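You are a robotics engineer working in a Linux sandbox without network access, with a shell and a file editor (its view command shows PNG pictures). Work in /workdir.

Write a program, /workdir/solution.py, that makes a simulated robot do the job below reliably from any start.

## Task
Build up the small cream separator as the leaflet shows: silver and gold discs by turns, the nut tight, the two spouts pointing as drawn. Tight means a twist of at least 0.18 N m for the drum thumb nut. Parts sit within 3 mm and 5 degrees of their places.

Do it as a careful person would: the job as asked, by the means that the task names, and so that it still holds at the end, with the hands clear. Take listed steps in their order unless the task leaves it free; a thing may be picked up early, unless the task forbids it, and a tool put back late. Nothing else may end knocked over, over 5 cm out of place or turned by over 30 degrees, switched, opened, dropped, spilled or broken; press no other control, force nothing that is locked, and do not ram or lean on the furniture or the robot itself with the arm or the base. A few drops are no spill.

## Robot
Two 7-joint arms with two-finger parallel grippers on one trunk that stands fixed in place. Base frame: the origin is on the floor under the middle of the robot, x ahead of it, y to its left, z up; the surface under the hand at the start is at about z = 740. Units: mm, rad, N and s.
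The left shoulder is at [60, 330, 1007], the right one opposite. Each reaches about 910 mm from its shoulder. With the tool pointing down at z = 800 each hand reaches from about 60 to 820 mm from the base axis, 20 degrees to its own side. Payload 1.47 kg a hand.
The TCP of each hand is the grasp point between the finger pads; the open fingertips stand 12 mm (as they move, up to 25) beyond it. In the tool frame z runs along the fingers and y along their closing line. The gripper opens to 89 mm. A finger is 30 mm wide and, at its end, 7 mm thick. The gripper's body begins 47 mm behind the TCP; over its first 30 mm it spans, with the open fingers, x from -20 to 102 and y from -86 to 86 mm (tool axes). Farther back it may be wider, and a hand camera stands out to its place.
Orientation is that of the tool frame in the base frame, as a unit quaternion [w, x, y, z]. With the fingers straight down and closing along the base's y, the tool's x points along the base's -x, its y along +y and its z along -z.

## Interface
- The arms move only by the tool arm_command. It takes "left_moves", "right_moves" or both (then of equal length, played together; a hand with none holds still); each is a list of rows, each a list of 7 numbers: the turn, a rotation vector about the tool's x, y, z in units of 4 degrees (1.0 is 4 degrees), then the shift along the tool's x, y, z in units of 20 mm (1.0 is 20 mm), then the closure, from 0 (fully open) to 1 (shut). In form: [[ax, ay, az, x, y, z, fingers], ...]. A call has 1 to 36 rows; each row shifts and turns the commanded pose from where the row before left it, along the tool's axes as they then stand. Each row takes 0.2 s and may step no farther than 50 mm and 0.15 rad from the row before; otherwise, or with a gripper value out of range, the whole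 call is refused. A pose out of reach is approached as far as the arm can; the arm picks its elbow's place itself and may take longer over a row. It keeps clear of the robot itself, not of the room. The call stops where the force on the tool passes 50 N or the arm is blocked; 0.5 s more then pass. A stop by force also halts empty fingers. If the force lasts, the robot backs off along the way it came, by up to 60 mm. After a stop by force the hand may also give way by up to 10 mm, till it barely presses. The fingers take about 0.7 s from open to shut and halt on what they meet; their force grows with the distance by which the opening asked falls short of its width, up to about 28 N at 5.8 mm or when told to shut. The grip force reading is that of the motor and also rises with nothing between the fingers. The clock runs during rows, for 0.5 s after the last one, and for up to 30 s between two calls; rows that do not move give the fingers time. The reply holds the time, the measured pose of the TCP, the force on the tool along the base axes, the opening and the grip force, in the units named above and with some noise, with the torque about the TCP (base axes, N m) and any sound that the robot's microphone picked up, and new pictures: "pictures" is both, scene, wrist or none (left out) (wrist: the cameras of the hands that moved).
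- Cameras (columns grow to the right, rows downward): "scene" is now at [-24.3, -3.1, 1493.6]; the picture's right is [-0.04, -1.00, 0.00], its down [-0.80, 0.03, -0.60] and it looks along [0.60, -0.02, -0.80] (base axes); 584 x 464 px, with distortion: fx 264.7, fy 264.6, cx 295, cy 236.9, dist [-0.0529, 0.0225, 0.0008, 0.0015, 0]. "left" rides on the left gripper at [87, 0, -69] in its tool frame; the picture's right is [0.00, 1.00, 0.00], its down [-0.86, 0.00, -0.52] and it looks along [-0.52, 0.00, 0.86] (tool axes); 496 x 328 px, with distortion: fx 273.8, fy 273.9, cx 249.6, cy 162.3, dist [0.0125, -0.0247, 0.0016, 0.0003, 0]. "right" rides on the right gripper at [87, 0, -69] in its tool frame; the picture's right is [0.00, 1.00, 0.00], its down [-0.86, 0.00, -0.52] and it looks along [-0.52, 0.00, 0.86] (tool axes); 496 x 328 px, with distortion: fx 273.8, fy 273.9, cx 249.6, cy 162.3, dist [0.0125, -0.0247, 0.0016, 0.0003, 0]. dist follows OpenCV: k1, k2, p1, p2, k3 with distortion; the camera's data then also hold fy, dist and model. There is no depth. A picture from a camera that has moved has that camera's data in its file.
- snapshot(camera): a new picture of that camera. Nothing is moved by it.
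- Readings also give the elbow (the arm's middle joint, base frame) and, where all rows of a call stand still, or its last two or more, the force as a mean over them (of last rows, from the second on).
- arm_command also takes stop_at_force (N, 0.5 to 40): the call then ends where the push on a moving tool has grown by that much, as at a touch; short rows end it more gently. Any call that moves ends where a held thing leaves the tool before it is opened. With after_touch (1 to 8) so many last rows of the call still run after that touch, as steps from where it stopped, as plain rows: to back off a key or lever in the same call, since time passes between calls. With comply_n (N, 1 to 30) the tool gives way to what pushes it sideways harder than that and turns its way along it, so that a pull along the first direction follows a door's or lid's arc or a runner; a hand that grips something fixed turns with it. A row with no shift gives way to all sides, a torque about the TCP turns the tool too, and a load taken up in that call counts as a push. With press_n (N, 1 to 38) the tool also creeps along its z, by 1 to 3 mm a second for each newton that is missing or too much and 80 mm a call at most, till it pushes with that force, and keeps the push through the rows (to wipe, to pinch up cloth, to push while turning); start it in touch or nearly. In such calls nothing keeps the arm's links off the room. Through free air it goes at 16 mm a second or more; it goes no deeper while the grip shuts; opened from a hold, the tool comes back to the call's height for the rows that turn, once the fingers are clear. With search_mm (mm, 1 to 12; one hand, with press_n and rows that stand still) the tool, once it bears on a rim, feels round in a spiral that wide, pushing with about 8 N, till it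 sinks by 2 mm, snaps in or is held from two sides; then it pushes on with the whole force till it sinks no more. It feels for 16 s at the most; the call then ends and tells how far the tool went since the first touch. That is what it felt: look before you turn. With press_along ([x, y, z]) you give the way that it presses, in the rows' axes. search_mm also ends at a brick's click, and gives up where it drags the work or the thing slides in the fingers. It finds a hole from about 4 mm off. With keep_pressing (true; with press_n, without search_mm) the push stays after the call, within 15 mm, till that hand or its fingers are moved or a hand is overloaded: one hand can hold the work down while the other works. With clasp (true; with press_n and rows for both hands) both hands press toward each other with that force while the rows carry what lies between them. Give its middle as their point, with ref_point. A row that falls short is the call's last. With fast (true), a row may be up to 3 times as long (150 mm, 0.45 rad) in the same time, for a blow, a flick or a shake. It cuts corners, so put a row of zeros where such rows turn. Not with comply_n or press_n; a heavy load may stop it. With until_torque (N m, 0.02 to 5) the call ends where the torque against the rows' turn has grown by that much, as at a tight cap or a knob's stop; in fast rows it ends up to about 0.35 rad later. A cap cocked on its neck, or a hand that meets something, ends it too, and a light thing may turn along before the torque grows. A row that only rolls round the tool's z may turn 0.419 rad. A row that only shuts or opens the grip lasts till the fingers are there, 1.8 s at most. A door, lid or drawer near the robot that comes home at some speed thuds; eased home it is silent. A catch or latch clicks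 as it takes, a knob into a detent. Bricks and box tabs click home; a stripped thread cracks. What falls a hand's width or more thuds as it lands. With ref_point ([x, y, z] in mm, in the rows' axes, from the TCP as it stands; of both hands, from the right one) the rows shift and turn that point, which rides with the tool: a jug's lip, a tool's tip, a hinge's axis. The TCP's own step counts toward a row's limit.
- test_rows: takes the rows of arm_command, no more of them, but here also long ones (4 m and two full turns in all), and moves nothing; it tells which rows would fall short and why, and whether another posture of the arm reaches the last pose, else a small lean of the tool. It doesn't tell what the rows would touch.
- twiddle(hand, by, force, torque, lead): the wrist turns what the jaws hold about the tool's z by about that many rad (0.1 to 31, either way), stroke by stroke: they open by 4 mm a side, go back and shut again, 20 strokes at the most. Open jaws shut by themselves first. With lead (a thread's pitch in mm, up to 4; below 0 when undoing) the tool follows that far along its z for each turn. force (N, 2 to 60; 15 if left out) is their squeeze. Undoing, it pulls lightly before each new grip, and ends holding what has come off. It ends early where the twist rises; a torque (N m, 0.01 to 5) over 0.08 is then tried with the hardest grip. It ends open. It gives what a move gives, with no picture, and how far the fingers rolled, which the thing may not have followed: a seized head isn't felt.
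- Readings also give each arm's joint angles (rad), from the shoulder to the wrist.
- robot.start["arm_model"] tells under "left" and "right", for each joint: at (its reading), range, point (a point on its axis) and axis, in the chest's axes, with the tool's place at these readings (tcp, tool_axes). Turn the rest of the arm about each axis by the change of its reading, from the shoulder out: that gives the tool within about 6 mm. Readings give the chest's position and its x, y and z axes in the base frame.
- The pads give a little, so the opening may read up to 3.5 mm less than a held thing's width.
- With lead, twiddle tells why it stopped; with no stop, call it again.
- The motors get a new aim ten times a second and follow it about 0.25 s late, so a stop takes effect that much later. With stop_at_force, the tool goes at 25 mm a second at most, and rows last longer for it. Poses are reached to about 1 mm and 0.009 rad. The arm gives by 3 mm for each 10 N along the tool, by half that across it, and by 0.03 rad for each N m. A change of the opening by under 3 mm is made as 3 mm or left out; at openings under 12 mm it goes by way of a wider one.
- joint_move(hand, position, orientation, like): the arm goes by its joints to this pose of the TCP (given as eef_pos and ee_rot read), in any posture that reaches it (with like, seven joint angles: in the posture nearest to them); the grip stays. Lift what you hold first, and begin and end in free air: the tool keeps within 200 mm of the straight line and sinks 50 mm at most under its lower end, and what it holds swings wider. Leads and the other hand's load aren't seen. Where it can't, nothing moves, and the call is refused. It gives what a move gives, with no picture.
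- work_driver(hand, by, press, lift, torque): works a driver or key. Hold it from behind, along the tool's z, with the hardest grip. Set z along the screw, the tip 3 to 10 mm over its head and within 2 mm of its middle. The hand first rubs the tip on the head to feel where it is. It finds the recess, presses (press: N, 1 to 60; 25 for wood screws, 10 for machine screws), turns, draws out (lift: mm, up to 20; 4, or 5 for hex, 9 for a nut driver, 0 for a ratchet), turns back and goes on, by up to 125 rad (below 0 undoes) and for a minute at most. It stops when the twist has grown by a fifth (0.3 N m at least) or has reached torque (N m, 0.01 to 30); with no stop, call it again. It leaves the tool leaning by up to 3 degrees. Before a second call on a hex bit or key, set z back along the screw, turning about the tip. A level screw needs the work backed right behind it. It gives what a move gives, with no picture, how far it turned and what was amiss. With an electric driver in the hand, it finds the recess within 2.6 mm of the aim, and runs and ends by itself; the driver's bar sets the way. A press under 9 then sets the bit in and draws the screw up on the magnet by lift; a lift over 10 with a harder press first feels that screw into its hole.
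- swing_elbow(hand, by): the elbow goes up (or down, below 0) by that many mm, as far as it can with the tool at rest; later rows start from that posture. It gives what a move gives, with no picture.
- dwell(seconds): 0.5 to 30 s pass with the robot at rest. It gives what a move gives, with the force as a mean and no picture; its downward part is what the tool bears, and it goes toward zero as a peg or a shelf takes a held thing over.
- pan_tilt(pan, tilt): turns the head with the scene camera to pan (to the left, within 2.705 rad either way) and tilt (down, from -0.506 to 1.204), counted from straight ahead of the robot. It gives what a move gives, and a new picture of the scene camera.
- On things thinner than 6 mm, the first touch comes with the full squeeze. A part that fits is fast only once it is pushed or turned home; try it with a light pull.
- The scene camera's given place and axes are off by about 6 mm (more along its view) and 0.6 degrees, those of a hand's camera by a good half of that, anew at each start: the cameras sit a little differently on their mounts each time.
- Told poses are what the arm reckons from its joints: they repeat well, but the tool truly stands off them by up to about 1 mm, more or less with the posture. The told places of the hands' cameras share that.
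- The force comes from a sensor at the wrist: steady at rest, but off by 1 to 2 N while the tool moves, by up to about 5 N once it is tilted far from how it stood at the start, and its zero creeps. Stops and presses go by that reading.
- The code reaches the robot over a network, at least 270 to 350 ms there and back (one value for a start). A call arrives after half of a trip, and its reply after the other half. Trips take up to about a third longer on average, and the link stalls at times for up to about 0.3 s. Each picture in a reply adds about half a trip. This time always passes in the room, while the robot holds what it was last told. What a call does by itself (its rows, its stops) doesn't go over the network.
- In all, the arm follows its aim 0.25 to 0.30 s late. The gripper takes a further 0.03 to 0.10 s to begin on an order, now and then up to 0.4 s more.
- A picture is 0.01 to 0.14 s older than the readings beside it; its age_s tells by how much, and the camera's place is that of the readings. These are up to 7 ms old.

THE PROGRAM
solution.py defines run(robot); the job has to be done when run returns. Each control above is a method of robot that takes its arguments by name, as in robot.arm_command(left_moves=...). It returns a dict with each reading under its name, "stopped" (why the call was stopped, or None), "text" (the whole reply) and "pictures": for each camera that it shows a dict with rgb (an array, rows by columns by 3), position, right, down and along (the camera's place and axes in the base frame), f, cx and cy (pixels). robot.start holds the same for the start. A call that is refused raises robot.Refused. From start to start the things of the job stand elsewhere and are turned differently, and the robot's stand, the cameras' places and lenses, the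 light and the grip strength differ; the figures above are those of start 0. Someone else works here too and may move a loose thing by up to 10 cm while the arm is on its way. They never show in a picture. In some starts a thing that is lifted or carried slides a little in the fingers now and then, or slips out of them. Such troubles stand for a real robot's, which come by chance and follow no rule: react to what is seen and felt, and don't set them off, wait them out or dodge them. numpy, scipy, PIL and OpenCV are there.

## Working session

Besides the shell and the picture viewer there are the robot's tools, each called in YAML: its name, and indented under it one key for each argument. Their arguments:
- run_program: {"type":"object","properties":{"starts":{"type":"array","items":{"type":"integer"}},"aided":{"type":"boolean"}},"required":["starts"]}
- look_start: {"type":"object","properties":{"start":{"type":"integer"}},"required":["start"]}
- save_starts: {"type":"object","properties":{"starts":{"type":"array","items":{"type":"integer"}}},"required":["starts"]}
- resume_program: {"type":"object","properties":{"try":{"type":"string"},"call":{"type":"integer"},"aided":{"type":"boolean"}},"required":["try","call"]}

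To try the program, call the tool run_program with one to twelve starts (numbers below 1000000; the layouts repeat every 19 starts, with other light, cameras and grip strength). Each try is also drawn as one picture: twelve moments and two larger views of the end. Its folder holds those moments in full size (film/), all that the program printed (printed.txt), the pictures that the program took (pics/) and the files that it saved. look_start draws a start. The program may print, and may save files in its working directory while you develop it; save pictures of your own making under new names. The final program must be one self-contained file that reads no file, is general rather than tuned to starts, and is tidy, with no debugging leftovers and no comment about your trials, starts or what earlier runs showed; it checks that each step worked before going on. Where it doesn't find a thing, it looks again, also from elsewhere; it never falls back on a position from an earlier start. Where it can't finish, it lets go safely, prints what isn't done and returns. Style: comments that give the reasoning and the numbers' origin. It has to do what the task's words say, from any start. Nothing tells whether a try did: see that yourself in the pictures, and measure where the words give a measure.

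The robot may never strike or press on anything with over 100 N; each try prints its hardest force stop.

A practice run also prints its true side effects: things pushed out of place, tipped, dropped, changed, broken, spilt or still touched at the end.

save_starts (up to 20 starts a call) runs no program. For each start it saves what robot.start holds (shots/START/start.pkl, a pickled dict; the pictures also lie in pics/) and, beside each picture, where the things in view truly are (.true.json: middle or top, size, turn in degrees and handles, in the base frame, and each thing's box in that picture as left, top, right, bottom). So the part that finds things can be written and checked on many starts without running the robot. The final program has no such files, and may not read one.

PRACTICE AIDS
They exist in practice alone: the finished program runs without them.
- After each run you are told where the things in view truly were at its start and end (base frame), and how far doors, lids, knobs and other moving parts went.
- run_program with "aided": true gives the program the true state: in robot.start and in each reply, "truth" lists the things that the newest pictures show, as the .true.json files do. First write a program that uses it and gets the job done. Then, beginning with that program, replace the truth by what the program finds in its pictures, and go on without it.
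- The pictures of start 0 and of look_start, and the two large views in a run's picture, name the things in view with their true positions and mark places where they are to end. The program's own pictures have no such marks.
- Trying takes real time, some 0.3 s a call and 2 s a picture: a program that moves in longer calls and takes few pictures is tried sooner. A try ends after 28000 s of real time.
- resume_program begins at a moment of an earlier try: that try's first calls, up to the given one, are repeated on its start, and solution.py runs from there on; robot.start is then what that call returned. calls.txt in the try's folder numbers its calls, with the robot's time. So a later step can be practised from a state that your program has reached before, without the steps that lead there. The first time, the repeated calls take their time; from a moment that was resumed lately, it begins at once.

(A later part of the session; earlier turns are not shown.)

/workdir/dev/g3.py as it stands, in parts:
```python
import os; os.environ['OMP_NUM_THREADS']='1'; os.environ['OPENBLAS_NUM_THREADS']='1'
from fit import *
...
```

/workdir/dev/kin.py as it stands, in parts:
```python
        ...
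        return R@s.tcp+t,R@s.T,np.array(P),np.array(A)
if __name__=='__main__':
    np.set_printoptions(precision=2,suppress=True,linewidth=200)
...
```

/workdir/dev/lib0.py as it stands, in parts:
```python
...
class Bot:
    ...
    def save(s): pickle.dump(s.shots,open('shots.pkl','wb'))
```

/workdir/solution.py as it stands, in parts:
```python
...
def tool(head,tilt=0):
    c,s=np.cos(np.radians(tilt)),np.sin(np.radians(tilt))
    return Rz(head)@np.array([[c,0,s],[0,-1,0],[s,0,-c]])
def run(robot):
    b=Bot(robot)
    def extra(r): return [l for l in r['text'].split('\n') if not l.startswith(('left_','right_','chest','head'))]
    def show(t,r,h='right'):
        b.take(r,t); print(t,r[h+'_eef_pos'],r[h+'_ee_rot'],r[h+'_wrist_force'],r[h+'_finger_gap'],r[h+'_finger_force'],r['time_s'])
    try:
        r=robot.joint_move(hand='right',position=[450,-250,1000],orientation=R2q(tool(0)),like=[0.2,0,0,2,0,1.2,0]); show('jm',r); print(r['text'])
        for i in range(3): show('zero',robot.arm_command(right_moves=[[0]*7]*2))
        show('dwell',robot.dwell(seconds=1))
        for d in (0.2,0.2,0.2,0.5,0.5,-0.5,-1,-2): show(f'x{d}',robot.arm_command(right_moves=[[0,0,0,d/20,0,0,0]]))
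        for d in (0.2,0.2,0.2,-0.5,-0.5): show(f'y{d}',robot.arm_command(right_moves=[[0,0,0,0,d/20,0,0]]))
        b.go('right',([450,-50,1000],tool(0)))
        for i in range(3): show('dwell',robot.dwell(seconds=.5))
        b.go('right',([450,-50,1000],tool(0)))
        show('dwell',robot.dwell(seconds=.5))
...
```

View /workdir/tmp/a.png

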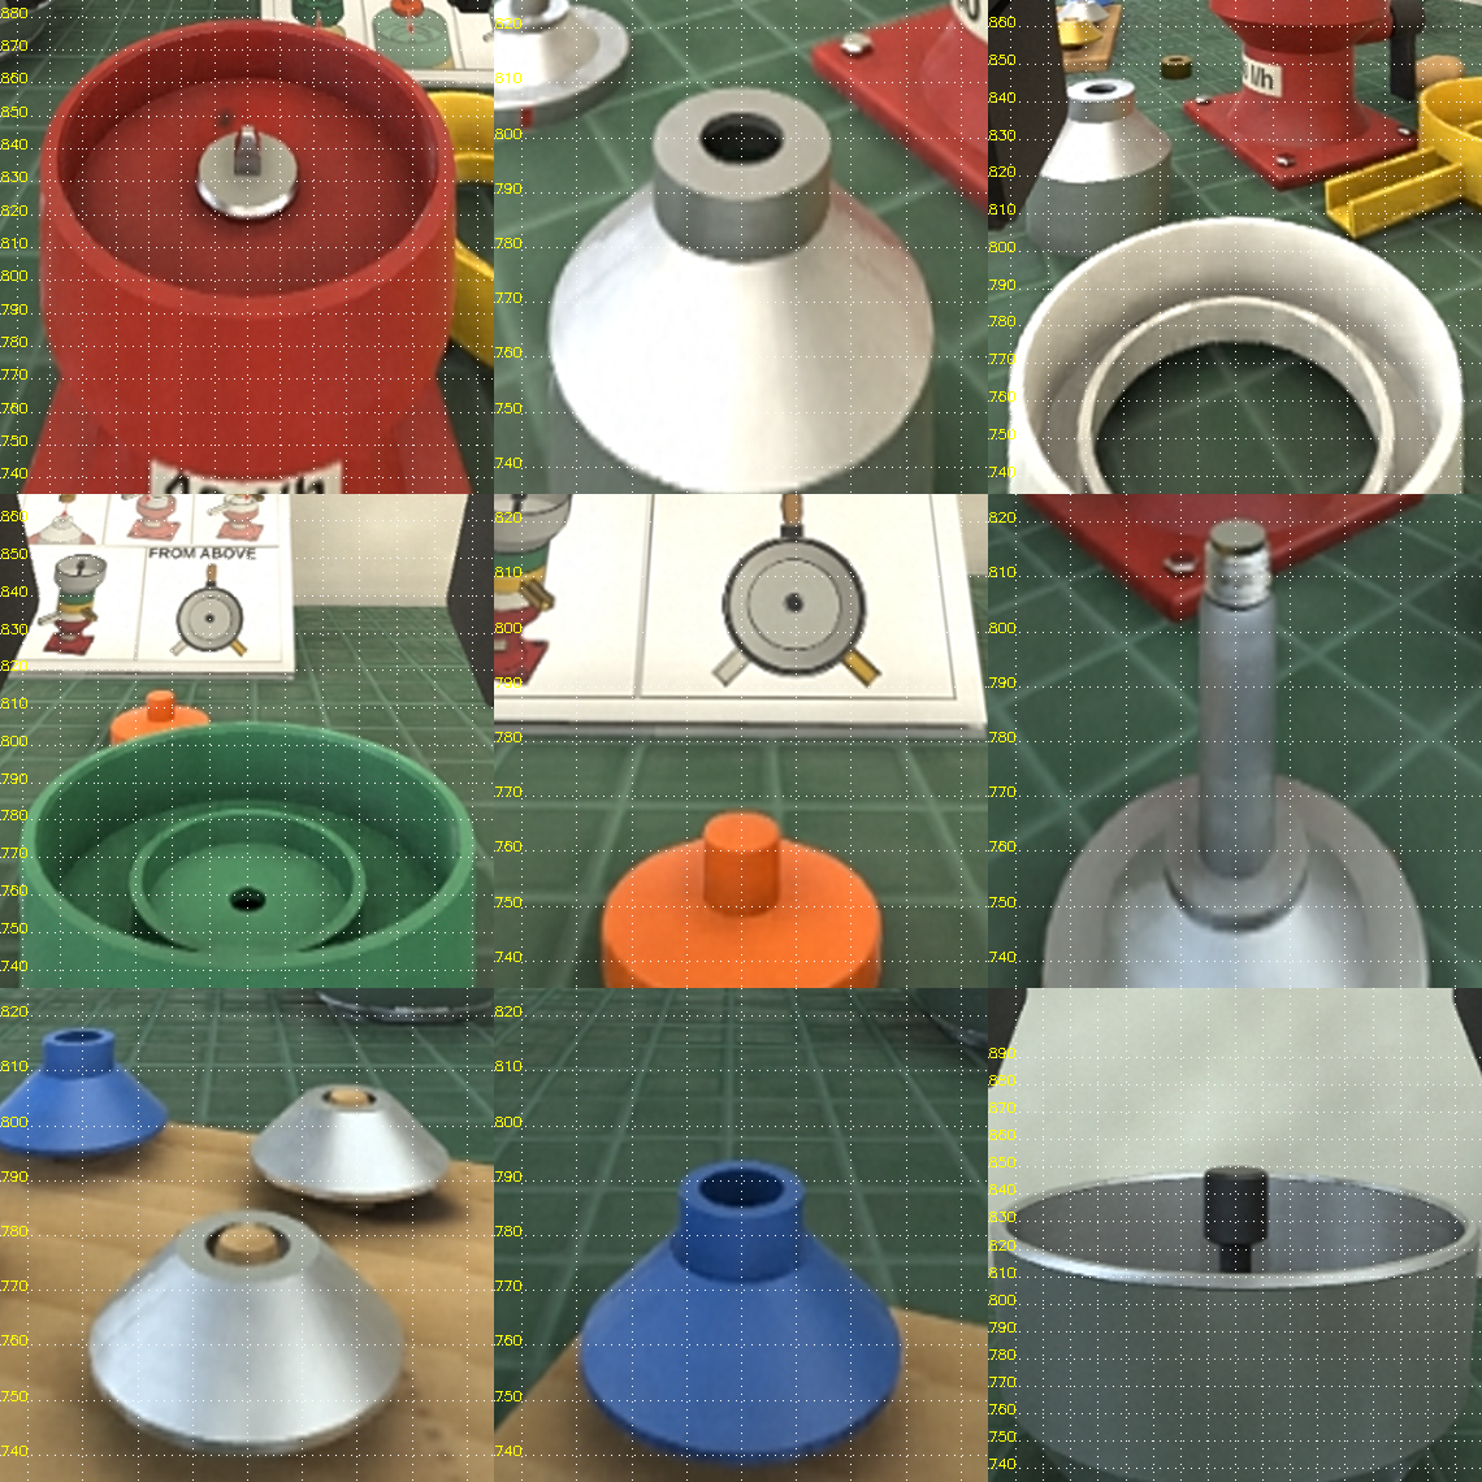

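```bash
cd /workdir; df -h . | tail -1; cat > dev/p0_head.py <<'E'
import cv2
import numpy as np
from scipy import ndimage
from scipy.spatial.transform import Rotation

TABLE = 740.0
UP = np.array([0.0, 0.0, 1.0])


class Trouble(Exception):
    """A step did not work."""


def wrap(angle, period=360.0):
    return (angle + period / 2) % period - period / 2


def toward(angle):
    """The level unit vector at this compass angle (degrees from +x to +y)."""
    angle = np.radians(angle)
    return np.stack([np.cos(angle), np.sin(angle), 0 * angle], -1)


def bearing(vector):
    return np.degrees(np.arctan2(vector[..., 1], vector[..., 0]))


def unit(vector):
    return vector / np.maximum(np.linalg.norm(vector, axis=-1, keepdims=True), 1e-9)


def tool_axes(pose):
    """Tool axes as columns, for poses (x, y, z, heading, lean, roll).

    At zero angles the fingers point down and the camera side faces +x. A lean
    swings the fingers toward the camera side, about their closing line, so the
    pads stay upright; the heading then turns all of it about the vertical.
    """
    angles = np.asarray(pose, float)[..., 3:] * [1, -1, 1]
    return Rotation.from_euler("ZYX", angles, degrees=True).as_matrix() * [1, -1, -1]


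def pose_of(point, axes, near):
    """The pose with these tool axes, its heading within half a turn of `near`."""
    heading, lean, roll = Rotation.from_matrix(axes * [1, -1, -1]).as_euler("ZYX", degrees=True)
    return np.r_[point, near + wrap(heading - near), -lean, roll]


def raised(pose, by):
    return pose + [0, 0, by, 0, 0, 0]


def finger_reach(gap):
    """How far the fingertips stand beyond the TCP: they swing on 52 mm links."""
    return np.sqrt(52.0 ** 2 - (gap / 2 - 10) ** 2) - 26.7
E
cat > dev/p1_vision.py <<'E'


class Shape:
    """A turned part: its section, and the circles where it shows a crisp edge.

    Both are in (radius, height over the foot), measured in close pictures.
    """

    CELL = 0.5

    def __init__(self, sections, circles):
        corners = np.concatenate(sections)
        self.radius, self.height = corners.max(0)
        self.circles = np.array(circles, float)
        self.solid = np.zeros((int(self.height / self.CELL) + 3, int(self.radius / self.CELL) + 3), np.uint8)
        for section in sections:
            cv2.fillPoly(self.solid, [np.round(np.array(section) / self.CELL).astype(np.int32)], 1)

    def contains(self, local):
        row = np.round(local[..., 2] / self.CELL).astype(int)
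        column = np.round(np.hypot(local[..., 0], local[..., 1]) / self.CELL).astype(int)
        rows, columns = self.solid.shape
        return (row >= 0) & (self.solid[np.clip(row, 0, rows - 1), np.minimum(column, columns - 1)] > 0)

    def outline(self, spacing):
        """Points about `spacing` mm apart on the circles, their tangents and circle numbers."""
        points, tangents, numbers = [], [], []
        for number, (radius, height) in enumerate(self.circles):
            count = int(np.clip(2 * np.pi * radius / spacing, 16, 120))
            angles = (np.arange(count) + 0.5) * 360.0 / count
            points.append(radius * toward(angles) + height * UP)
            tangents.append(toward(angles + 90))
            numbers.append(np.full(count, number))
        return np.concatenate(points), np.concatenate(tangents), np.concatenate(numbers)


def ring(inner, outer, low, high):
    return [(inner, low), (outer, low), (outer, high), (inner, high)]


SPOUT = Shape([ring(53.7, 56.8, 6, 38.2), ring(38, 53.5, 0, 9), ring(37.6, 40.7, 0, 20.3)],
              [(56.8, 38.2), (53.6, 38.2), (40.7, 20.3), (37.6, 20.3)])
DISC = Shape([[(7.7, 15), (12.5, 15), (27, 0), (28.1, 0), (28.1, 1.4), (13.1, 16.6), (7.7, 16.6)]],
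             [(28.1, 1.4), (13.1, 16.6), (7.7, 16.6)])
SHAPES = {
    "stand": Shape([ring(53.9, 57.8, 88, 112),
                    [(0, 0), (44, 0), (36, 25), (36, 60), (57.8, 78), (57.8, 88), (0, 88)],
                    ring(0, 15.4, 88, 93), ring(0, 4.5, 93, 104)],
                   [(57.8, 112), (53.9, 112), (15.4, 93)]),
    "base": Shape([[(0, 0), (34, 0), (34, 7), (24.1, 7), (13.2, 17.5), (13.2, 19), (7, 19), (7, 67),
                    (6, 68), (6, 77.5), (5.4, 78.2), (0, 78.2)]],
                  [(34, 7), (24.1, 7.3), (13.2, 19), (5.4, 78.2)]),
    "silver": DISC,
    "gold": DISC,
    "top": Shape([[(7.7, 15), (12.5, 15), (27.5, 0), (28.7, 0), (28.7, 1.2), (13, 16), (11.3, 16),
                   (11.3, 26.8), (7.7, 26.8)]],
                 [(28.7, 1.2), (11.3, 26.8), (7.7, 26.8)]),
    "hood": Shape([[(31, 0), (34, 0), (34, 31.5), (16, 49.5), (16, 60), (7.5, 60), (7.5, 50), (31, 30)]],
                  [(34, 31.5), (16, 60), (7.5, 60)]),
    "nut": Shape([ring(6.3, 13.3, 0, 12.9)], [(13.3, 12.9), (6.3, 12.9)]),
    "milk": SPOUT,
    "cream": SPOUT,
    "chamber": Shape([ring(53.7, 56.8, 6, 45), ring(4.8, 53.5, 0, 10), ring(26.5, 29.7, 10, 17.5)],
                     [(56.8, 45), (53.7, 45), (29.7, 17.5), (26.5, 17.5)]),
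    "float": Shape([ring(0, 25, 0, 10), ring(0, 7, 10, 24)], [(24.9, 10), (6.9, 23.8)]),
    "tank": Shape([[(0, 0), (53.5, 0), (57, 6), (82.5, 40), (82.5, 96), (79.8, 96), (79.8, 41), (54, 10), (0, 10)],
                   ring(0, 5.5, 10, 88), ring(0, 11.9, 88, 107.5)],
                  [(82.4, 96), (79.8, 96), (11.9, 107.5)]),
}


class Body:
    """A part at a place: the middle of its foot, its axes and, for a spout, its direction."""

    def __init__(self, kind, foot, axes=np.eye(3), yaw=None):
        self.kind, self.shape = kind, SHAPES[kind]
        self.foot, self.axes, self.yaw = np.array(foot, float), axes, yaw

    def shifted(self, step, pivot=0.0):
        """Moved by step[:3] and tipped by step[3:] (rad) about its axis point `pivot` mm up."""
        axes = Rotation.from_rotvec([step[3], step[4], 0]).as_matrix() @ self.axes
        return Body(self.kind, self.at(pivot) + step[:3] - pivot * axes[:, 2], axes, self.yaw)

    def at(self, height):
        return self.foot + height * self.axes[:, 2]

    def world(self, local):
        return local @ self.axes.T + self.foot

    def tip_angle(self):
        return np.degrees(np.arccos(np.clip(self.axes[2, 2], -1, 1)))

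    def hides(self, points, eye):
        """Which points lie behind this part. The first 2 mm are spared for its own edges."""
        steps = np.arange(2.0, 2 * self.shape.radius + self.shape.height, 1.0)
        local, way = (points - self.foot) @ self.axes, unit(eye - points) @ self.axes
        return self.shape.contains(local[:, None] + way[:, None] * steps[:, None]).any(1)


class View:
    """A picture with its camera. `mount` corrects the told camera: shift and turn in its own axes."""

    def __init__(self, picture, mount=np.zeros(6), tool=None, gap=None):
        self.picture, self.tool, self.gap = picture, tool, gap
        self.rgb = np.asarray(picture["rgb"], np.float32)
        self.focal = np.array([picture["f"], picture.get("fy", picture["f"])])
        self.centre = np.array([picture["cx"], picture["cy"]])
        self.dist = np.array(picture.get("dist", np.zeros(5)), float)
        left, _, right = np.linalg.svd(np.array([picture["right"], picture["down"], picture["along"]], float))
        self.told = left @ right
        self.remount(mount)
        self.clear = self.finger_free()

    def remount(self, mount):
        self.eye = np.array(self.picture["position"], float) + mount[:3] @ self.told
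        self.axes = Rotation.from_rotvec(mount[3:]).as_matrix().T @ self.told

    def project(self, points):
        local = (points - self.eye) @ self.axes.T
        flat = np.clip(local[..., :2] / np.maximum(local[..., 2:], 1.0), -1.6, 1.6)
        x, y = flat[..., 0], flat[..., 1]
        k1, k2, p1, p2, k3 = self.dist
        r2 = x * x + y * y
        gain = 1 + r2 * (k1 + r2 * (k2 + r2 * k3))
        bent = np.stack([x * gain + 2 * p1 * x * y + p2 * (r2 + 2 * x * x),
                         y * gain + p1 * (r2 + 2 * y * y) + 2 * p2 * x * y], -1)
        return bent * self.focal + self.centre

    def on_level(self, pixels, height):
        """Where the rays through these pixels meet the level plane at this height."""
        flat = ((np.asarray(pixels, float) - self.centre) / self.focal).reshape(-1, 1, 2)
        flat = cv2.undistortPoints(flat, np.eye(3), self.dist).reshape(-1, 2)
        rays = np.c_[flat, np.ones(len(flat))] @ self.axes
        return self.eye + rays * ((height - self.eye[2]) / np.minimum(rays[:, 2], -1e-3))[:, None]

    def finger_free(self):
        """The pixels that neither the picture's border nor the hand's own fingers spoil."""
        clear = np.zeros(self.rgb.shape[:2], np.uint8)
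        clear[3:-3, 3:-3] = 1
        if self.tool is not None:
            tip, axes = finger_reach(self.gap), tool_axes(self.tool)
            # Pad, back plate and link, each as (half width, inner y, outer y, from z, to z) and 1 mm oversize.
            for wide, inner, outer, low, high in ((16, -1, 8, 1, -40), (11, 0, 14, -9, -40), (16, -2, 20, -36, -62)):
                for side in (-1, 1):
                    box = np.array([(x, side * (self.gap / 2 + y), tip + z)
                                    for x in (-wide, wide) for y in (inner, outer) for z in (low, high)])
                    corners = np.round(self.project(box @ axes.T + self.tool[:3])).astype(np.int32)
                    cv2.fillConvexPoly(clear, cv2.convexHull(corners), 0)
        return clear

    def sample(self, image, pixels, method=cv2.INTER_LINEAR):
        """The image's values at a two-dimensional array of pixel places; zero outside it."""
        return cv2.remap(image, pixels.astype(np.float32), None, method)

    def shows(self, points, blockers=()):
        seen = self.sample(self.clear, self.project(points)[None], cv2.INTER_NEAREST)[0] > 0
        for body in blockers:
            if seen.any():
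                seen[seen] = ~body.hides(points[seen], self.eye)
        return seen

    def normals(self, points, tangents):
        along = unit(self.project(points + 0.1 * tangents) - self.project(points))
        return np.stack([along[..., 1], -along[..., 0]], -1)

    def edges(self, points, tangents, window):
        """The colour edge within `window` pixels across each curve point: place, normal, strength."""
        pixels, normals = self.project(points), self.normals(points, tangents)
        offsets = np.arange(-window - 1.5, window + 1.51, 0.25)
        strip = self.sample(self.rgb, pixels[:, None] + normals[:, None] * offsets[:, None], cv2.INTER_CUBIC)
        slope = 4 * np.linalg.norm(ndimage.gaussian_filter1d(strip, 2, axis=1, order=1, mode="nearest"), axis=2)
        before, here, after = slope[:, :-2], slope[:, 1:-1], slope[:, 2:]
        # A near weak edge beats a far strong one, as most parts have edges a few pixels apart.
        merit = np.where((here > before) & (here >= after) & (abs(offsets[1:-1]) <= window),
                         np.sqrt(here) * np.exp(-(offsets[1:-1] / window) ** 2), 0)
        pick = np.arange(len(points)), merit.argmax(1)
        bend = np.minimum(before[pick] - 2 * here[pick] + after[pick], -1e-6)
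        offset = offsets[1:-1][pick[1]] + 0.125 * np.clip((before[pick] - after[pick]) / bend, -2, 2)
        return pixels + normals * offset[:, None], normals, np.where(merit[pick] > 0, here[pick], 0)
E
cat > dev/p2_motion.py <<'E'


OPEN = 89.0
CAMERA = np.array([87.0, 0.0, -69.0])
SIGHT = np.array([-0.518, 0.0, 0.8555])


def between(way, step, turn):
    """Poses along the legs of `way`, at most `step` mm and `turn` degrees apart, without the first."""
    poses = []
    for start, end in zip(way[:-1], way[1:]):
        change = end - start
        count = int(np.ceil(max(np.linalg.norm(change[:3]) / step, abs(change[3:]).sum() / turn, 1e-6)))
        poses.extend(start + change * (k + 1) / count for k in range(count))
    return np.array(poses)


def hand_balls(gap):
    """Balls (x, y, z, radius in tool axes) that cover fingers, links, body and camera."""
    tip, half = finger_reach(gap), gap / 2
    pairs = [(10, half + 3.5, tip - 5, 6), (-10, half + 3.5, tip - 5, 6), (0, half + 6, tip - 22, 15),
             (0, half + 8, tip - 45, 14), (0, 40 + 0.42 * gap, -45 - 0.27 * gap, 13),
             (0, 27, -72, 29), (0, 18, -115, 38)]
    singles = [(0, 0, -72, 28), (0, 0, -160, 44), (0, 0, -205, 45), (0, 0, -250, 52),
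               (93, 0, -83, 23), (60, 0, -105, 10)]
    return np.array(singles + [(x, side * y, z, r) for x, y, z, r in pairs for side in (-1, 1)], float)


class Hand:
    """One arm: where it can go, and the calls that move it."""

    def __init__(self, link, name):
        self.link, self.name = link, name
        self.side = 1 if name == "left" else -1
        start = link.robot.start
        self.shoulder = (np.array(start["chest position"], float)
                         + np.array(start["arm_model"][name]["point"][0]) @ np.array(start["chest axes"]))
        self.mount = np.zeros(6)
        self.opening = OPEN
        self.aim = self.pose()

    def read(self, what):
        return np.array(self.link.last[f"{self.name}_{what}"], float)

    def pose(self):
        point = self.read("eef_pos")
        axes = Rotation.from_quat(np.roll(self.read("ee_rot"), -1)).as_matrix()
        return pose_of(point, axes, self.outward(point))

    def gap(self):
        return float(self.read("finger_gap"))

    def outward(self, point):
        """The heading straight away from the shoulder, where the last joint is in mid range."""
        return bearing(point[..., :3] - self.shoulder)

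    def wrists(self, poses):
        """The wrist lies 247 mm behind the TCP and 76 mm off the tool's axis (arm_model)."""
        axes = tool_axes(poses)
        behind = poses[:, :3] - 247 * axes[..., 2]
        inward = self.shoulder - behind
        inward = unit(inward - axes[..., 2] * (inward * axes[..., 2]).sum(1, keepdims=True))
        return behind + 76 * inward, -(inward * axes[..., 0]).sum(1)

    def slack(self, poses):
        """How many mm of reach are left. Shoulder to wrist spans 180 to 648 mm; both ends are shunned."""
        wrists, facing = self.wrists(poses)
        span = np.linalg.norm(wrists - self.shoulder, axis=1)
        swing = np.maximum(np.degrees(np.arccos(np.clip(facing, -1, 1))), abs(poses[:, 3] - self.outward(poses)))
        return np.minimum.reduce([638 - span, span - 235, 3 * (150 - swing)])

    def balls(self, poses, gap, load=None):
        """Middles and radii of balls that cover the hand, its load, the wrist and the forearm's end."""
        local = hand_balls(gap) if load is None else np.vstack([hand_balls(gap), load])
        middles = poses[:, None, :3] + np.einsum("nij,kj->nki", tool_axes(poses), local[:, :3])
        wrists = self.wrists(poses)[0]
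        back = unit(self.shoulder + 100 * UP - wrists)
        forearm = wrists[:, None] + back[:, None] * np.array([0, 70, 140, 210.0])[:, None]
        return np.concatenate([middles, forearm], 1), np.r_[local[:, 3], np.full(4, 55.0)]

    def command(self, poses, **options):
        """Send rows through these poses. True if nothing stopped them or kept them short."""
        closure = float(np.clip(1 - self.opening / OPEN, 0, 1))
        chain = np.vstack([self.aim, poses])
        axes = tool_axes(chain)
        turns = Rotation.from_matrix(axes[:-1].transpose(0, 2, 1) @ axes[1:]).as_rotvec(degrees=True)
        shifts = np.einsum("nji,nj->ni", axes[:-1], np.diff(chain[:, :3], axis=0))
        rows = np.c_[turns / 4, shifts / 20, np.full(len(turns), closure)].tolist()
        for first in range(0, len(rows), 36):
            now = {key: value for key, value in options.items() if key != "pictures" or first + 36 >= len(rows)}
            reply = self.link.call("arm_command", **{f"{self.name}_moves": rows[first:first + 36]}, **now)
            if reply["stopped"] or "out of reach" in reply["text"]:
                self.aim = self.pose()
                return False
        # The joints stick by up to half a millimetre, so a reading corrects the aim only in part.
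        drift = self.pose() - chain[-1]
        drift[3] = wrap(drift[3])
        self.aim = chain[-1] + (drift if "press_n" in options or "comply_n" in options else 0.25 * drift)
        return True

    def move(self, *way, step=35.0, settle=2, **options):
        """Go through these poses. Still rows at the end let the arm catch up with its aim."""
        poses = between([self.aim, *way], step, 7.5)
        return self.command(np.vstack([poses] + [poses[-1]] * settle), **options)

    def set_opening(self, opening):
        self.opening = min(opening, OPEN)
        self.command(np.array([self.aim] * 2))

    def view(self):
        """What the hand's camera sees: the last reply's picture if there is one, else a new one."""
        pictures = self.link.last.get("pictures") or {}
        if self.name not in pictures:
            pictures = self.link.call("snapshot", camera=self.name)["pictures"]
        return View(pictures[self.name], self.mount, self.pose(), self.gap())

    def sighting(self, point, distance, heading, lean):
        """The pose whose camera looks straight at a point from this far."""
        pose = np.r_[0, 0, 0, heading, lean, 0.0]
        pose[:3] = point - tool_axes(pose) @ (CAMERA + distance * SIGHT)
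        return pose

    def home(self):
        """Beside the work and 300 mm over the table, out of the other arm's way."""
        return np.r_[self.shoulder[:2] + (280, self.side * 230), TABLE + 330, self.side * 40, 0, 0]

    def unwind(self, pose):
        """Go there by the joints, into the posture with the elbow up and the last joint centred."""
        angle = -self.side * np.radians(self.outward(pose))
        swing = self.side * np.radians(pose[3] - self.outward(pose))
        quaternion = np.roll(Rotation.from_matrix(tool_axes(pose)).as_quat(), 1)
        self.link.call("joint_move", hand=self.name, position=pose[:3].tolist(), orientation=quaternion.tolist(),
                       like=[angle, 0.0, 0.0, 2.0, 0.0, 1.2, swing])
        self.aim = self.pose()


class Link:
    """The robot, and the newest of each of its readings."""

    def __init__(self, robot):
        self.robot, self.last = robot, dict(robot.start)

    def call(self, control, **arguments):
        reply = getattr(self.robot, control)(**arguments)
        self.last = {**self.last, "pictures": {}, **reply}
        return reply
E
cat > dev/hook.py <<'E'


# ---- development wrapper ----
import pickle, traceback, time
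LOG = []
TAG = [""]
class Spy:
    def __init__(s, robot):
        s._r = robot; s.start = robot.start; s.Refused = robot.Refused; s.n = 0
    def __getattr__(s, name):
        def f(**k):
            r = getattr(s._r, name)(**k); s.n += 1
            rec = {a: b for a, b in r.items() if a != "pictures"}
            rec["pictures"] = {c: {a: (cv2.imencode(".png", b)[1] if a == "rgb" else b) for a, b in p.items()} for c, p in (r.get("pictures") or {}).items()}
            LOG.append(dict(n=s.n, call=name, args=k, rep=rec, tag=TAG[0]))
            if "out of reach" in r["text"]:
                print("  SHORT", s.n, [l[:230] for l in r["text"].split("\n") if "out of reach" in l])
            return r
        return f
def dbg(*a):
    print(f"[{len(LOG)}]", *[np.round(v, 2) if isinstance(v, (np.ndarray, float, np.floating)) else v for v in a])
np.set_printoptions(suppress=True, linewidth=200)
_run = run
def run(robot):
    try:
        _run(Spy(robot))
    except Exception:
        print(traceback.format_exc())
    finally:
        pickle.dump(LOG, open("log.pkl", "wb"))
        print("calls", len(LOG), "cpu", round(time.process_time(), 1))
E
cat > dev/e4.py <<'E'


def run(robot):
    link = Link(robot)
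    L, R = Hand(link, "left"), Hand(link, "right")
    for h in (L, R): h.unwind(h.home())
    TAG[0] = "scene"
    for pan in (0.25, -0.4):
        rep = link.call("pan_tilt", pan=pan, tilt=0.92)
    v = View(rep["pictures"]["scene"]); r, g, b = v.rgb.transpose(2, 0, 1)
    yy, xx = np.nonzero((r > 1.9 * g) & (r > 1.9 * b) & (r > 50) & (g < 1.35 * b + 5))
    P = v.on_level(np.c_[xx, yy], 810)
    P = P[(P[:, 0] > 380) & (P[:, 0] < 720) & (P[:, 1] > -300) & (P[:, 1] < 120)]
    S = np.r_[np.median(P, 0)[:2], 845.0]; dbg("stand", S)
    for h, spots in ((L, [(430, 270), (740, 250), (560, 0)]), (R, [(430, -160), (480, -500), (720, -450), (720, -110)])):
        TAG[0] = "survey"
        for x, y in spots:
            pt = np.array([x, y, TABLE]); p = h.sighting(pt, 450, h.outward(pt), 31)
            h.move(p, step=48, pictures="wrist")
        TAG[0] = "finger"
        for o in (50, 10, 89):
            h.opening = o; h.command(np.array([h.aim] * 3), pictures="wrist")
        TAG[0] = "cal"
        for swing in (-75, 0, 75):
            c = [h.sighting(S, d, h.outward(S) + swing * k, lean) for k in (1, .8, .6) for lean in (0, 10, 20, 31, 45, 60) for d in (170,)]
            c = np.array(c); ok = h.slack(c) > 5
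            if not ok.any(): continue
            k = np.argmax(ok) // 6; c = c[6 * k:6 * k + 6][ok[6 * k:6 * k + 6]]
            for p in ([c[0], c[-1]] if swing else [c[-1], c[len(c) // 2], c[0]]):
                h.move(p, pictures="wrist"); 
            dbg(h.name, swing, c[0][3:5], c[-1][3:5], h.read("joint angles"))
        if h is R:
            TAG[0] = "leaf"
            pt = S + [235, -375, -50]; h.move(raised(h.aim, 60), h.sighting(pt, 260, 0, 75), pictures="wrist")
        h.move(raised(h.aim, 30) + [-60, 0, 0, 0, 0, 0], h.home(), step=48)
        dbg(h.name, "home", h.read("joint angles"), h.read("elbow"))
E
cat dev/p0_head.py dev/p1_vision.py dev/p2_motion.py dev/e4.py dev/hook.py > solution.py
```

```text
/dev/vda        252G  1.5G   80G   2% /
```

run_program:
  starts: [14]

```text
start 14: the program ran to its end; ended at 105 s after 34 calls; force stops 0; side effects: none; picture: runs/006_start14/film.png
truly, at the start (base frame, mm): drum base middle [496.0, -34.0, 779.0], turned -114.0 degrees; cone disc middle [560.0, 170.0, 771.0], turned -84.0 degrees; cone disc middle [464.0, 249.0, 771.0], turned -84.0 degrees; cone disc middle [482.0, 74.0, 771.0], turned -84.0 degrees; cone disc middle [570.0, 83.0, 771.0], turned -84.0 degrees; cone disc middle [473.0, 161.0, 771.0], turned -84.0 degrees; top disc middle [551.0, 258.0, 775.0], turned -84.0 degrees; drum hood middle [525.0, -190.0, 770.0], turned -3.0 degrees; milk spout middle [491.0, -368.0, 759.0], turned -93.0 degrees; cream spout middle [739.0, -304.0, 759.0], turned -103.0 degrees; float chamber middle [580.0, -559.0, 762.0], turned 172.0 degrees; float middle [602.0, -321.0, 752.0], turned 84.0 degrees; milk tank middle [791.0, 104.0, 794.0], turned -129.0 degrees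; drum thumb nut middle [628.0, -11.0, 746.0], turned 91.0 degrees; peg board middle [517.0, 166.0, 760.0], turned -84.0 degrees; separator stand crank middle [752.0, -150.0, 781.0], turned to 0.0 degrees (shut 0.0, open 360.0)
truly, at the end (base frame, mm): drum base middle [496.0, -34.0, 779.0], turned -114.0 degrees; cone disc middle [560.0, 170.0, 771.0], turned -84.0 degrees; cone disc middle [464.0, 249.0, 771.0], turned -84.0 degrees; cone disc middle [482.0, 74.0, 771.0], turned -84.0 degrees; cone disc middle [570.0, 83.0, 771.0], turned -84.0 degrees; cone disc middle [473.0, 161.0, 771.0], turned -84.0 degrees; top disc middle [551.0, 258.0, 775.0], turned -84.0 degrees; drum hood middle [525.0, -190.0, 770.0], turned -3.0 degrees; milk spout middle [491.0, -368.0, 759.0], turned -93.0 degrees; cream spout middle [739.0, -304.0, 759.0], turned -103.0 degrees; float chamber middle [580.0, -559.0, 762.0], turned 172.0 degrees; float middle [602.0, -321.0, 752.0], turned 84.0 degrees; milk tank middle [791.0, 104.0, 794.0], turned -129.0 degrees; drum thumb nut middle [628.0, -11.0, 746.0], turned 91.0 degrees
truly, parts that move: separator stand crank turns from 0 (shut) to 360 (open) degrees: 0 at the start, 0 to 0 on the way, 0 at the end
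[4] stand [ 623.62 -134.7   845.  ]
[12] left -75 [-99.5  20. ] [-99.5  60. ] [-0.32  1.15  1.08  1.44  0.16  0.74 -1.59]
  SHORT 15 ['left hand out of reach, approached as far as the arm can: row 1 (row 1: the arm is stretched; short by 9.0 mm and 0.122 rad)']
[15] left 0 [-39.5  10. ] [-39.5  60. ] [ 0.53  1.24  1.14  0.44  1.96 -1.18 -2.88]
  SHORT 16 ['left hand out of reach, approached as far as the arm can: row 1 (row 1: the arm is stretched; short by 3.0 mm and 0.087 rad)']
  SHORT 17 ['left hand out of reach, approached as far as the arm can: row 9 (row 9: the arm is stretched; short by 3.0 mm and 0.052 rad)']
[17] left 75 [20.5 20. ] [20.5 60. ] [ 0.91  1.33  0.67  0.47  1.58 -1.24 -1.66]
[18] left home [ 1.4  -0.36 -1.74  1.61  2.79 -1.47 -2.76] [  92.   448.  1278.2]
[27] right -75 [-55.89   0.  ] [-55.89  60.  ] [ 0.71  0.64  0.1   1.63 -1.1   1.41  2.29]
[30] right 0 [19.11  0.  ] [19.11 60.  ] [ 0.17  0.47  0.21  1.55 -0.11  1.13  0.06]
[32] right 75 [94.11  0.  ] [94.11 60.  ] [-0.71  0.79  0.78  1.68  0.59  1.09 -2.05]
[34] right home [-1.31 -0.46  0.48  2.13  0.21  1.43 -0.2 ] [  60.2 -237.9 1290.1]
calls 34 cpu 1.3
```

```bash
cd /workdir; cat > dev/lg.py <<'E'
import os; os.environ['OMP_NUM_THREADS']='1'; os.environ['OPENBLAS_NUM_THREADS']='1'
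import pickle,glob,json,numpy as np,cv2
from PIL import Image
np.set_printoptions(precision=2,suppress=True,linewidth=200)
def rundir(r): return glob.glob(f'/workdir/runs/{int(r):03d}_*')[0]
def load(r):
    L=pickle.load(open(rundir(r)+'/log.pkl','rb'))
    for e in L:
        for p in e['rep']['pictures'].values(): p['rgb']=cv2.imdecode(p['rgb'],1)
    return L
def sheet(ims,out,cols,labels=None):
    H=max(i.shape[0] for i in ims);W=max(i.shape[1] for i in ims)
    ims=[np.ascontiguousarray(np.pad(i,((0,H-i.shape[0]),(0,W-i.shape[1]),(0,0)))) for i in ims]
    for i,l in zip(ims,labels or []): cv2.putText(i,str(l),(3,15),0,.5,(255,0,255),2)
    while len(ims)%cols: ims.append(ims[0]*0)
    Image.fromarray(np.vstack([np.hstack(ims[i:i+cols]) for i in range(0,len(ims),cols)])).save(out)
if __name__=='__main__':
    import sys
    # lg.py run sel scale cols [crop]
    L=load(sys.argv[1]); sel=sys.argv[2].split(','); sc=float(sys.argv[3]); cols=int(sys.argv[4])
    rng=[range(int(s.split('-')[0]),int(s.split('-')[1])+1) for s in sel if '-' in s]
    crop=[int(v) for v in sys.argv[5].split(',')] if len(sys.argv)>5 else None
    ims=[];lab=[]
    for e in L:
        if e['tag'] in sel or str(e['n']) in sel or any(e['n'] in r for r in rng):
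            for c,p in e['rep']['pictures'].items():
                im=p['rgb']
                if crop: im=im[crop[1]:crop[3],crop[0]:crop[2]]
                ims.append(cv2.resize(im,None,fx=sc,fy=sc,interpolation=cv2.INTER_CUBIC if sc>=1 else cv2.INTER_AREA)); lab.append(f"{e['n']} {e['tag']}")
    sheet(ims,'/workdir/tmp/a.png',cols,lab)
E
cd dev; python3 -c "
from lg import *
for e in load(6):
    r=e['rep']; h='left' if 1 and (e['n'] in(1,) or 4<e['n']<=18) else 'right'
    print(e['n'],e['call'],e['tag'],r['time_s'],r[h+'_eef_pos'],np.array(r[h+'_joint angles']),r[h+'_elbow'])
" | head -19; python3 lg.py 6 survey,leaf 0.8 4
```

```text
1 joint_move  4.0 [339.5, 559.8, 1070.0] [-0.65 -0.4  -0.03  2.14 -0.01  1.4   0.02] [7.2, 292.0, 1297.2]
2 joint_move  7.8 [339.4, -560.3, 1070.4] [-0.67 -0.4  -0.02  2.13 -0.01  1.4   0.02] [8.0, -290.0, 1297.0]
3 pan_tilt scene 9.3 [339.6, -560.1, 1070.4] [-0.67 -0.4  -0.02  2.13 -0.01  1.4   0.02] [8.0, -290.0, 1297.0]
4 pan_tilt scene 11.3 [339.6, -560.1, 1070.4] [-0.67 -0.4  -0.02  2.13 -0.01  1.4   0.02] [8.0, -290.0, 1297.0]
5 arm_command survey 15.0 [392.6, 276.1, 1085.5] [-0.14 -0.95  0.21  2.61  0.29  0.95 -0.24] [-145.0, 289.9, 1219.0]
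6 arm_command survey 17.9 [702.2, 254.1, 1083.9] [-0.28  0.2   0.43  1.69 -0.13  0.73  0.08] [166.9, 337.9, 1285.2]
7 arm_command survey 20.8 [528.0, 19.7, 1084.6] [-0.07 -0.13  0.63  2.03  0.12  0.68 -0.09] [65.9, 300.1, 1302.8]
8 arm_command finger 22.8 [528.2, 20.0, 1084.5] [-0.07 -0.13  0.63  2.03  0.12  0.68 -0.09] [65.9, 300.1, 1302.8]
9 arm_command finger 24.9 [528.2, 20.0, 1084.5] [-0.07 -0.13  0.62  2.03  0.12  0.68 -0.09] [65.9, 300.1, 1302.8]
10 arm_command finger 27.2 [528.2, 20.0, 1084.5] [-0.07 -0.13  0.63  2.03  0.12  0.68 -0.09] [65.9, 300.1, 1302.8]
11 arm_command cal 31.1 [627.5, -109.7, 917.1] [ 0.24  0.95  0.65  0.99 -0.22  1.17 -1.04] [307.0, 237.0, 1143.8]
12 arm_command cal 33.8 [634.6, -70.1, 884.0] [-0.32  1.15  1.07  1.44  0.16  0.74 -1.59] [337.9, 374.0, 1103.1]
13 arm_command cal 37.0 [573.0, -92.8, 883.6] [-0.08  0.98  1.13  2.04  0.62 -0.84 -1.19] [318.0, 303.1, 1152.2]
14 arm_command cal 39.6 [593.8, -110.5, 911.4] [ 0.45  1.19  1.13  0.65  1.96 -1.12 -2.77] [292.0, 166.9, 1096.3]
15 arm_command cal 41.0 [593.9, -110.5, 911.1] [ 0.53  1.24  1.14  0.45  1.97 -1.18 -2.88] [281.0, 145.0, 1080.9]
16 arm_command cal 42.3 [594.1, -110.2, 911.1] [ 0.52  1.23  1.13  0.48  1.96 -1.17 -2.84] [282.1, 147.1, 1083.0]
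17 arm_command cal 45.1 [569.9, -143.4, 892.3] [ 0.91  1.33  0.67  0.47  1.58 -1.24 -1.67] [215.1, 76.9, 1036.0]
18 arm_command cal 50.6 [341.2, 560.5, 1071.4] [ 1.4  -0.36 -1.74  1.61  2.79 -1.47 -2.77] [92.0, 448.0, 1278.2]
19 arm_command survey 54.5 [394.7, -174.9, 1086.0] [ 0.01 -0.85  0.31  2.55  0.41  0.9  -0.32] [-126.9, -315.0, 1238.0]
```

View /workdir/tmp/a.png

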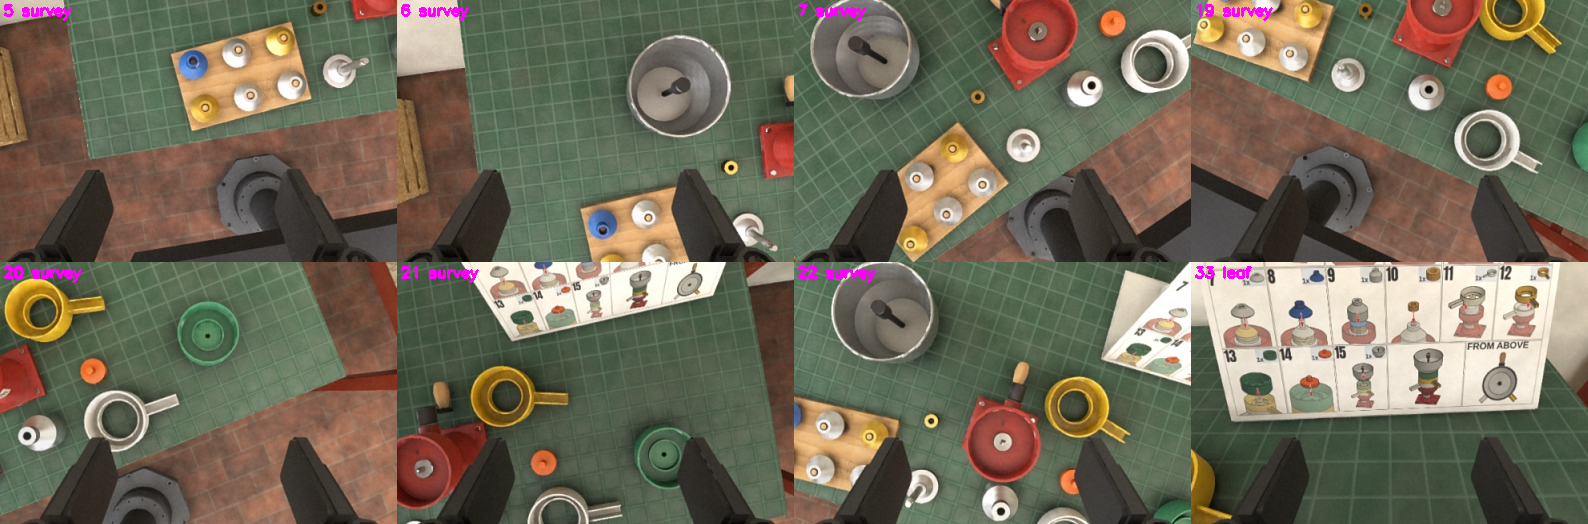

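```bash
cd /workdir; python3 - <<'E'
s=open('dev/p2_motion.py').read()
a=s.index('    def wrists(self'); b=s.index('    def command(self')
s=s[:a]+'''    def posture(self, poses):
        """Wrist, elbow, the wrist's bend and the last joint's turn, with the elbow up.

        From arm_model: the wrist lies 247 mm behind the TCP and 76 mm off the
        tool's axis, the upper arm is 298 mm long, the forearm 351 mm, and the
        forearm's own axis dips by 12.75 degrees from that line.
        """
        axes = tool_axes(poses)
        along, behind = axes[..., 2], poses[:, :3] - 247 * axes[..., 2]
        forearm = unit(behind - self.shoulder)
        for _ in range(3):
            across = forearm - along * (forearm * along).sum(1, keepdims=True)
            wrists = behind - 76 * unit(across)
            span = wrists - self.shoulder
            length = np.clip(np.linalg.norm(span, axis=1), 100, 648)
            dip = (np.arcsin(unit(span)[:, 2])
                   - np.arccos((length ** 2 + 351 ** 2 - 298 ** 2) / (2 * 351 * length)))[:, None]
            level = toward(bearing(span))
            elbows = wrists - 351 * (level * np.cos(dip) + UP * np.sin(dip))
            forearm = level * np.cos(dip - 0.2225) + UP * np.sin(dip - 0.2225)
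        turn = np.degrees(np.arccos(np.clip((unit(across) * axes[..., 0]).sum(1), -1, 1)))
        return wrists, elbows, np.linalg.norm(across, axis=1), turn

    def slack(self, poses):
        """How many mm of reach are left; negative where a pose is not to be used.

        Shoulder to wrist spans 180 to 648 mm and the last joint 175 degrees each
        way; the ends are shunned, and so is a straight wrist, which may flip over.
        """
        wrists, _, bend, turn = self.posture(poses)
        span = np.linalg.norm(wrists - self.shoulder, axis=1)
        turn = np.maximum(turn, abs(poses[:, 3] - self.outward(poses)))
        return np.minimum.reduce([640 - span, span - 235, 3 * (150 - turn), 200 * (bend - 0.25)])

    def balls(self, poses, gap, load=None):
        """Middles and radii of balls that cover the hand, its load and the forearm."""
        local = hand_balls(gap) if load is None else np.vstack([hand_balls(gap), load])
        middles = poses[:, None, :3] + np.einsum("nij,kj->nki", tool_axes(poses), local[:, :3])
        wrists, elbows = self.posture(poses)[:2]
        forearm = wrists[:, None] + (elbows - wrists)[:, None] * np.array([0, 0.2, 0.4, 0.6])[:, None]
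        return np.concatenate([middles, forearm], 1), np.r_[local[:, 3], np.full(4, 55.0)]

'''+s[b:]
open('dev/p2_motion.py','w').write(s)
s=open('dev/e4.py').read()
s=s.replace('(0, 10, 20, 31, 45, 60)','(0, 10, 20, 28, 36, 45)').replace('h.sighting(pt, 260, 0, 75)','h.sighting(pt, 260, 0, 55)').replace("S = np.r_[np.median(P, 0)[:2], 845.0]","S = np.r_[np.median(P, 0)[:2] + [20, -8], 845.0]")
s=s.replace('            dbg(h.name, swing, c[0][3:5], c[-1][3:5], h.read("joint angles"))\n','').replace('        dbg(h.name, "home", h.read("joint angles"), h.read("elbow"))\n','')
open('dev/e4.py','w').write(s)
E
cat dev/p0_head.py dev/p1_vision.py dev/p2_motion.py dev/e4.py dev/hook.py > solution.py
```

```text
(no output)
```

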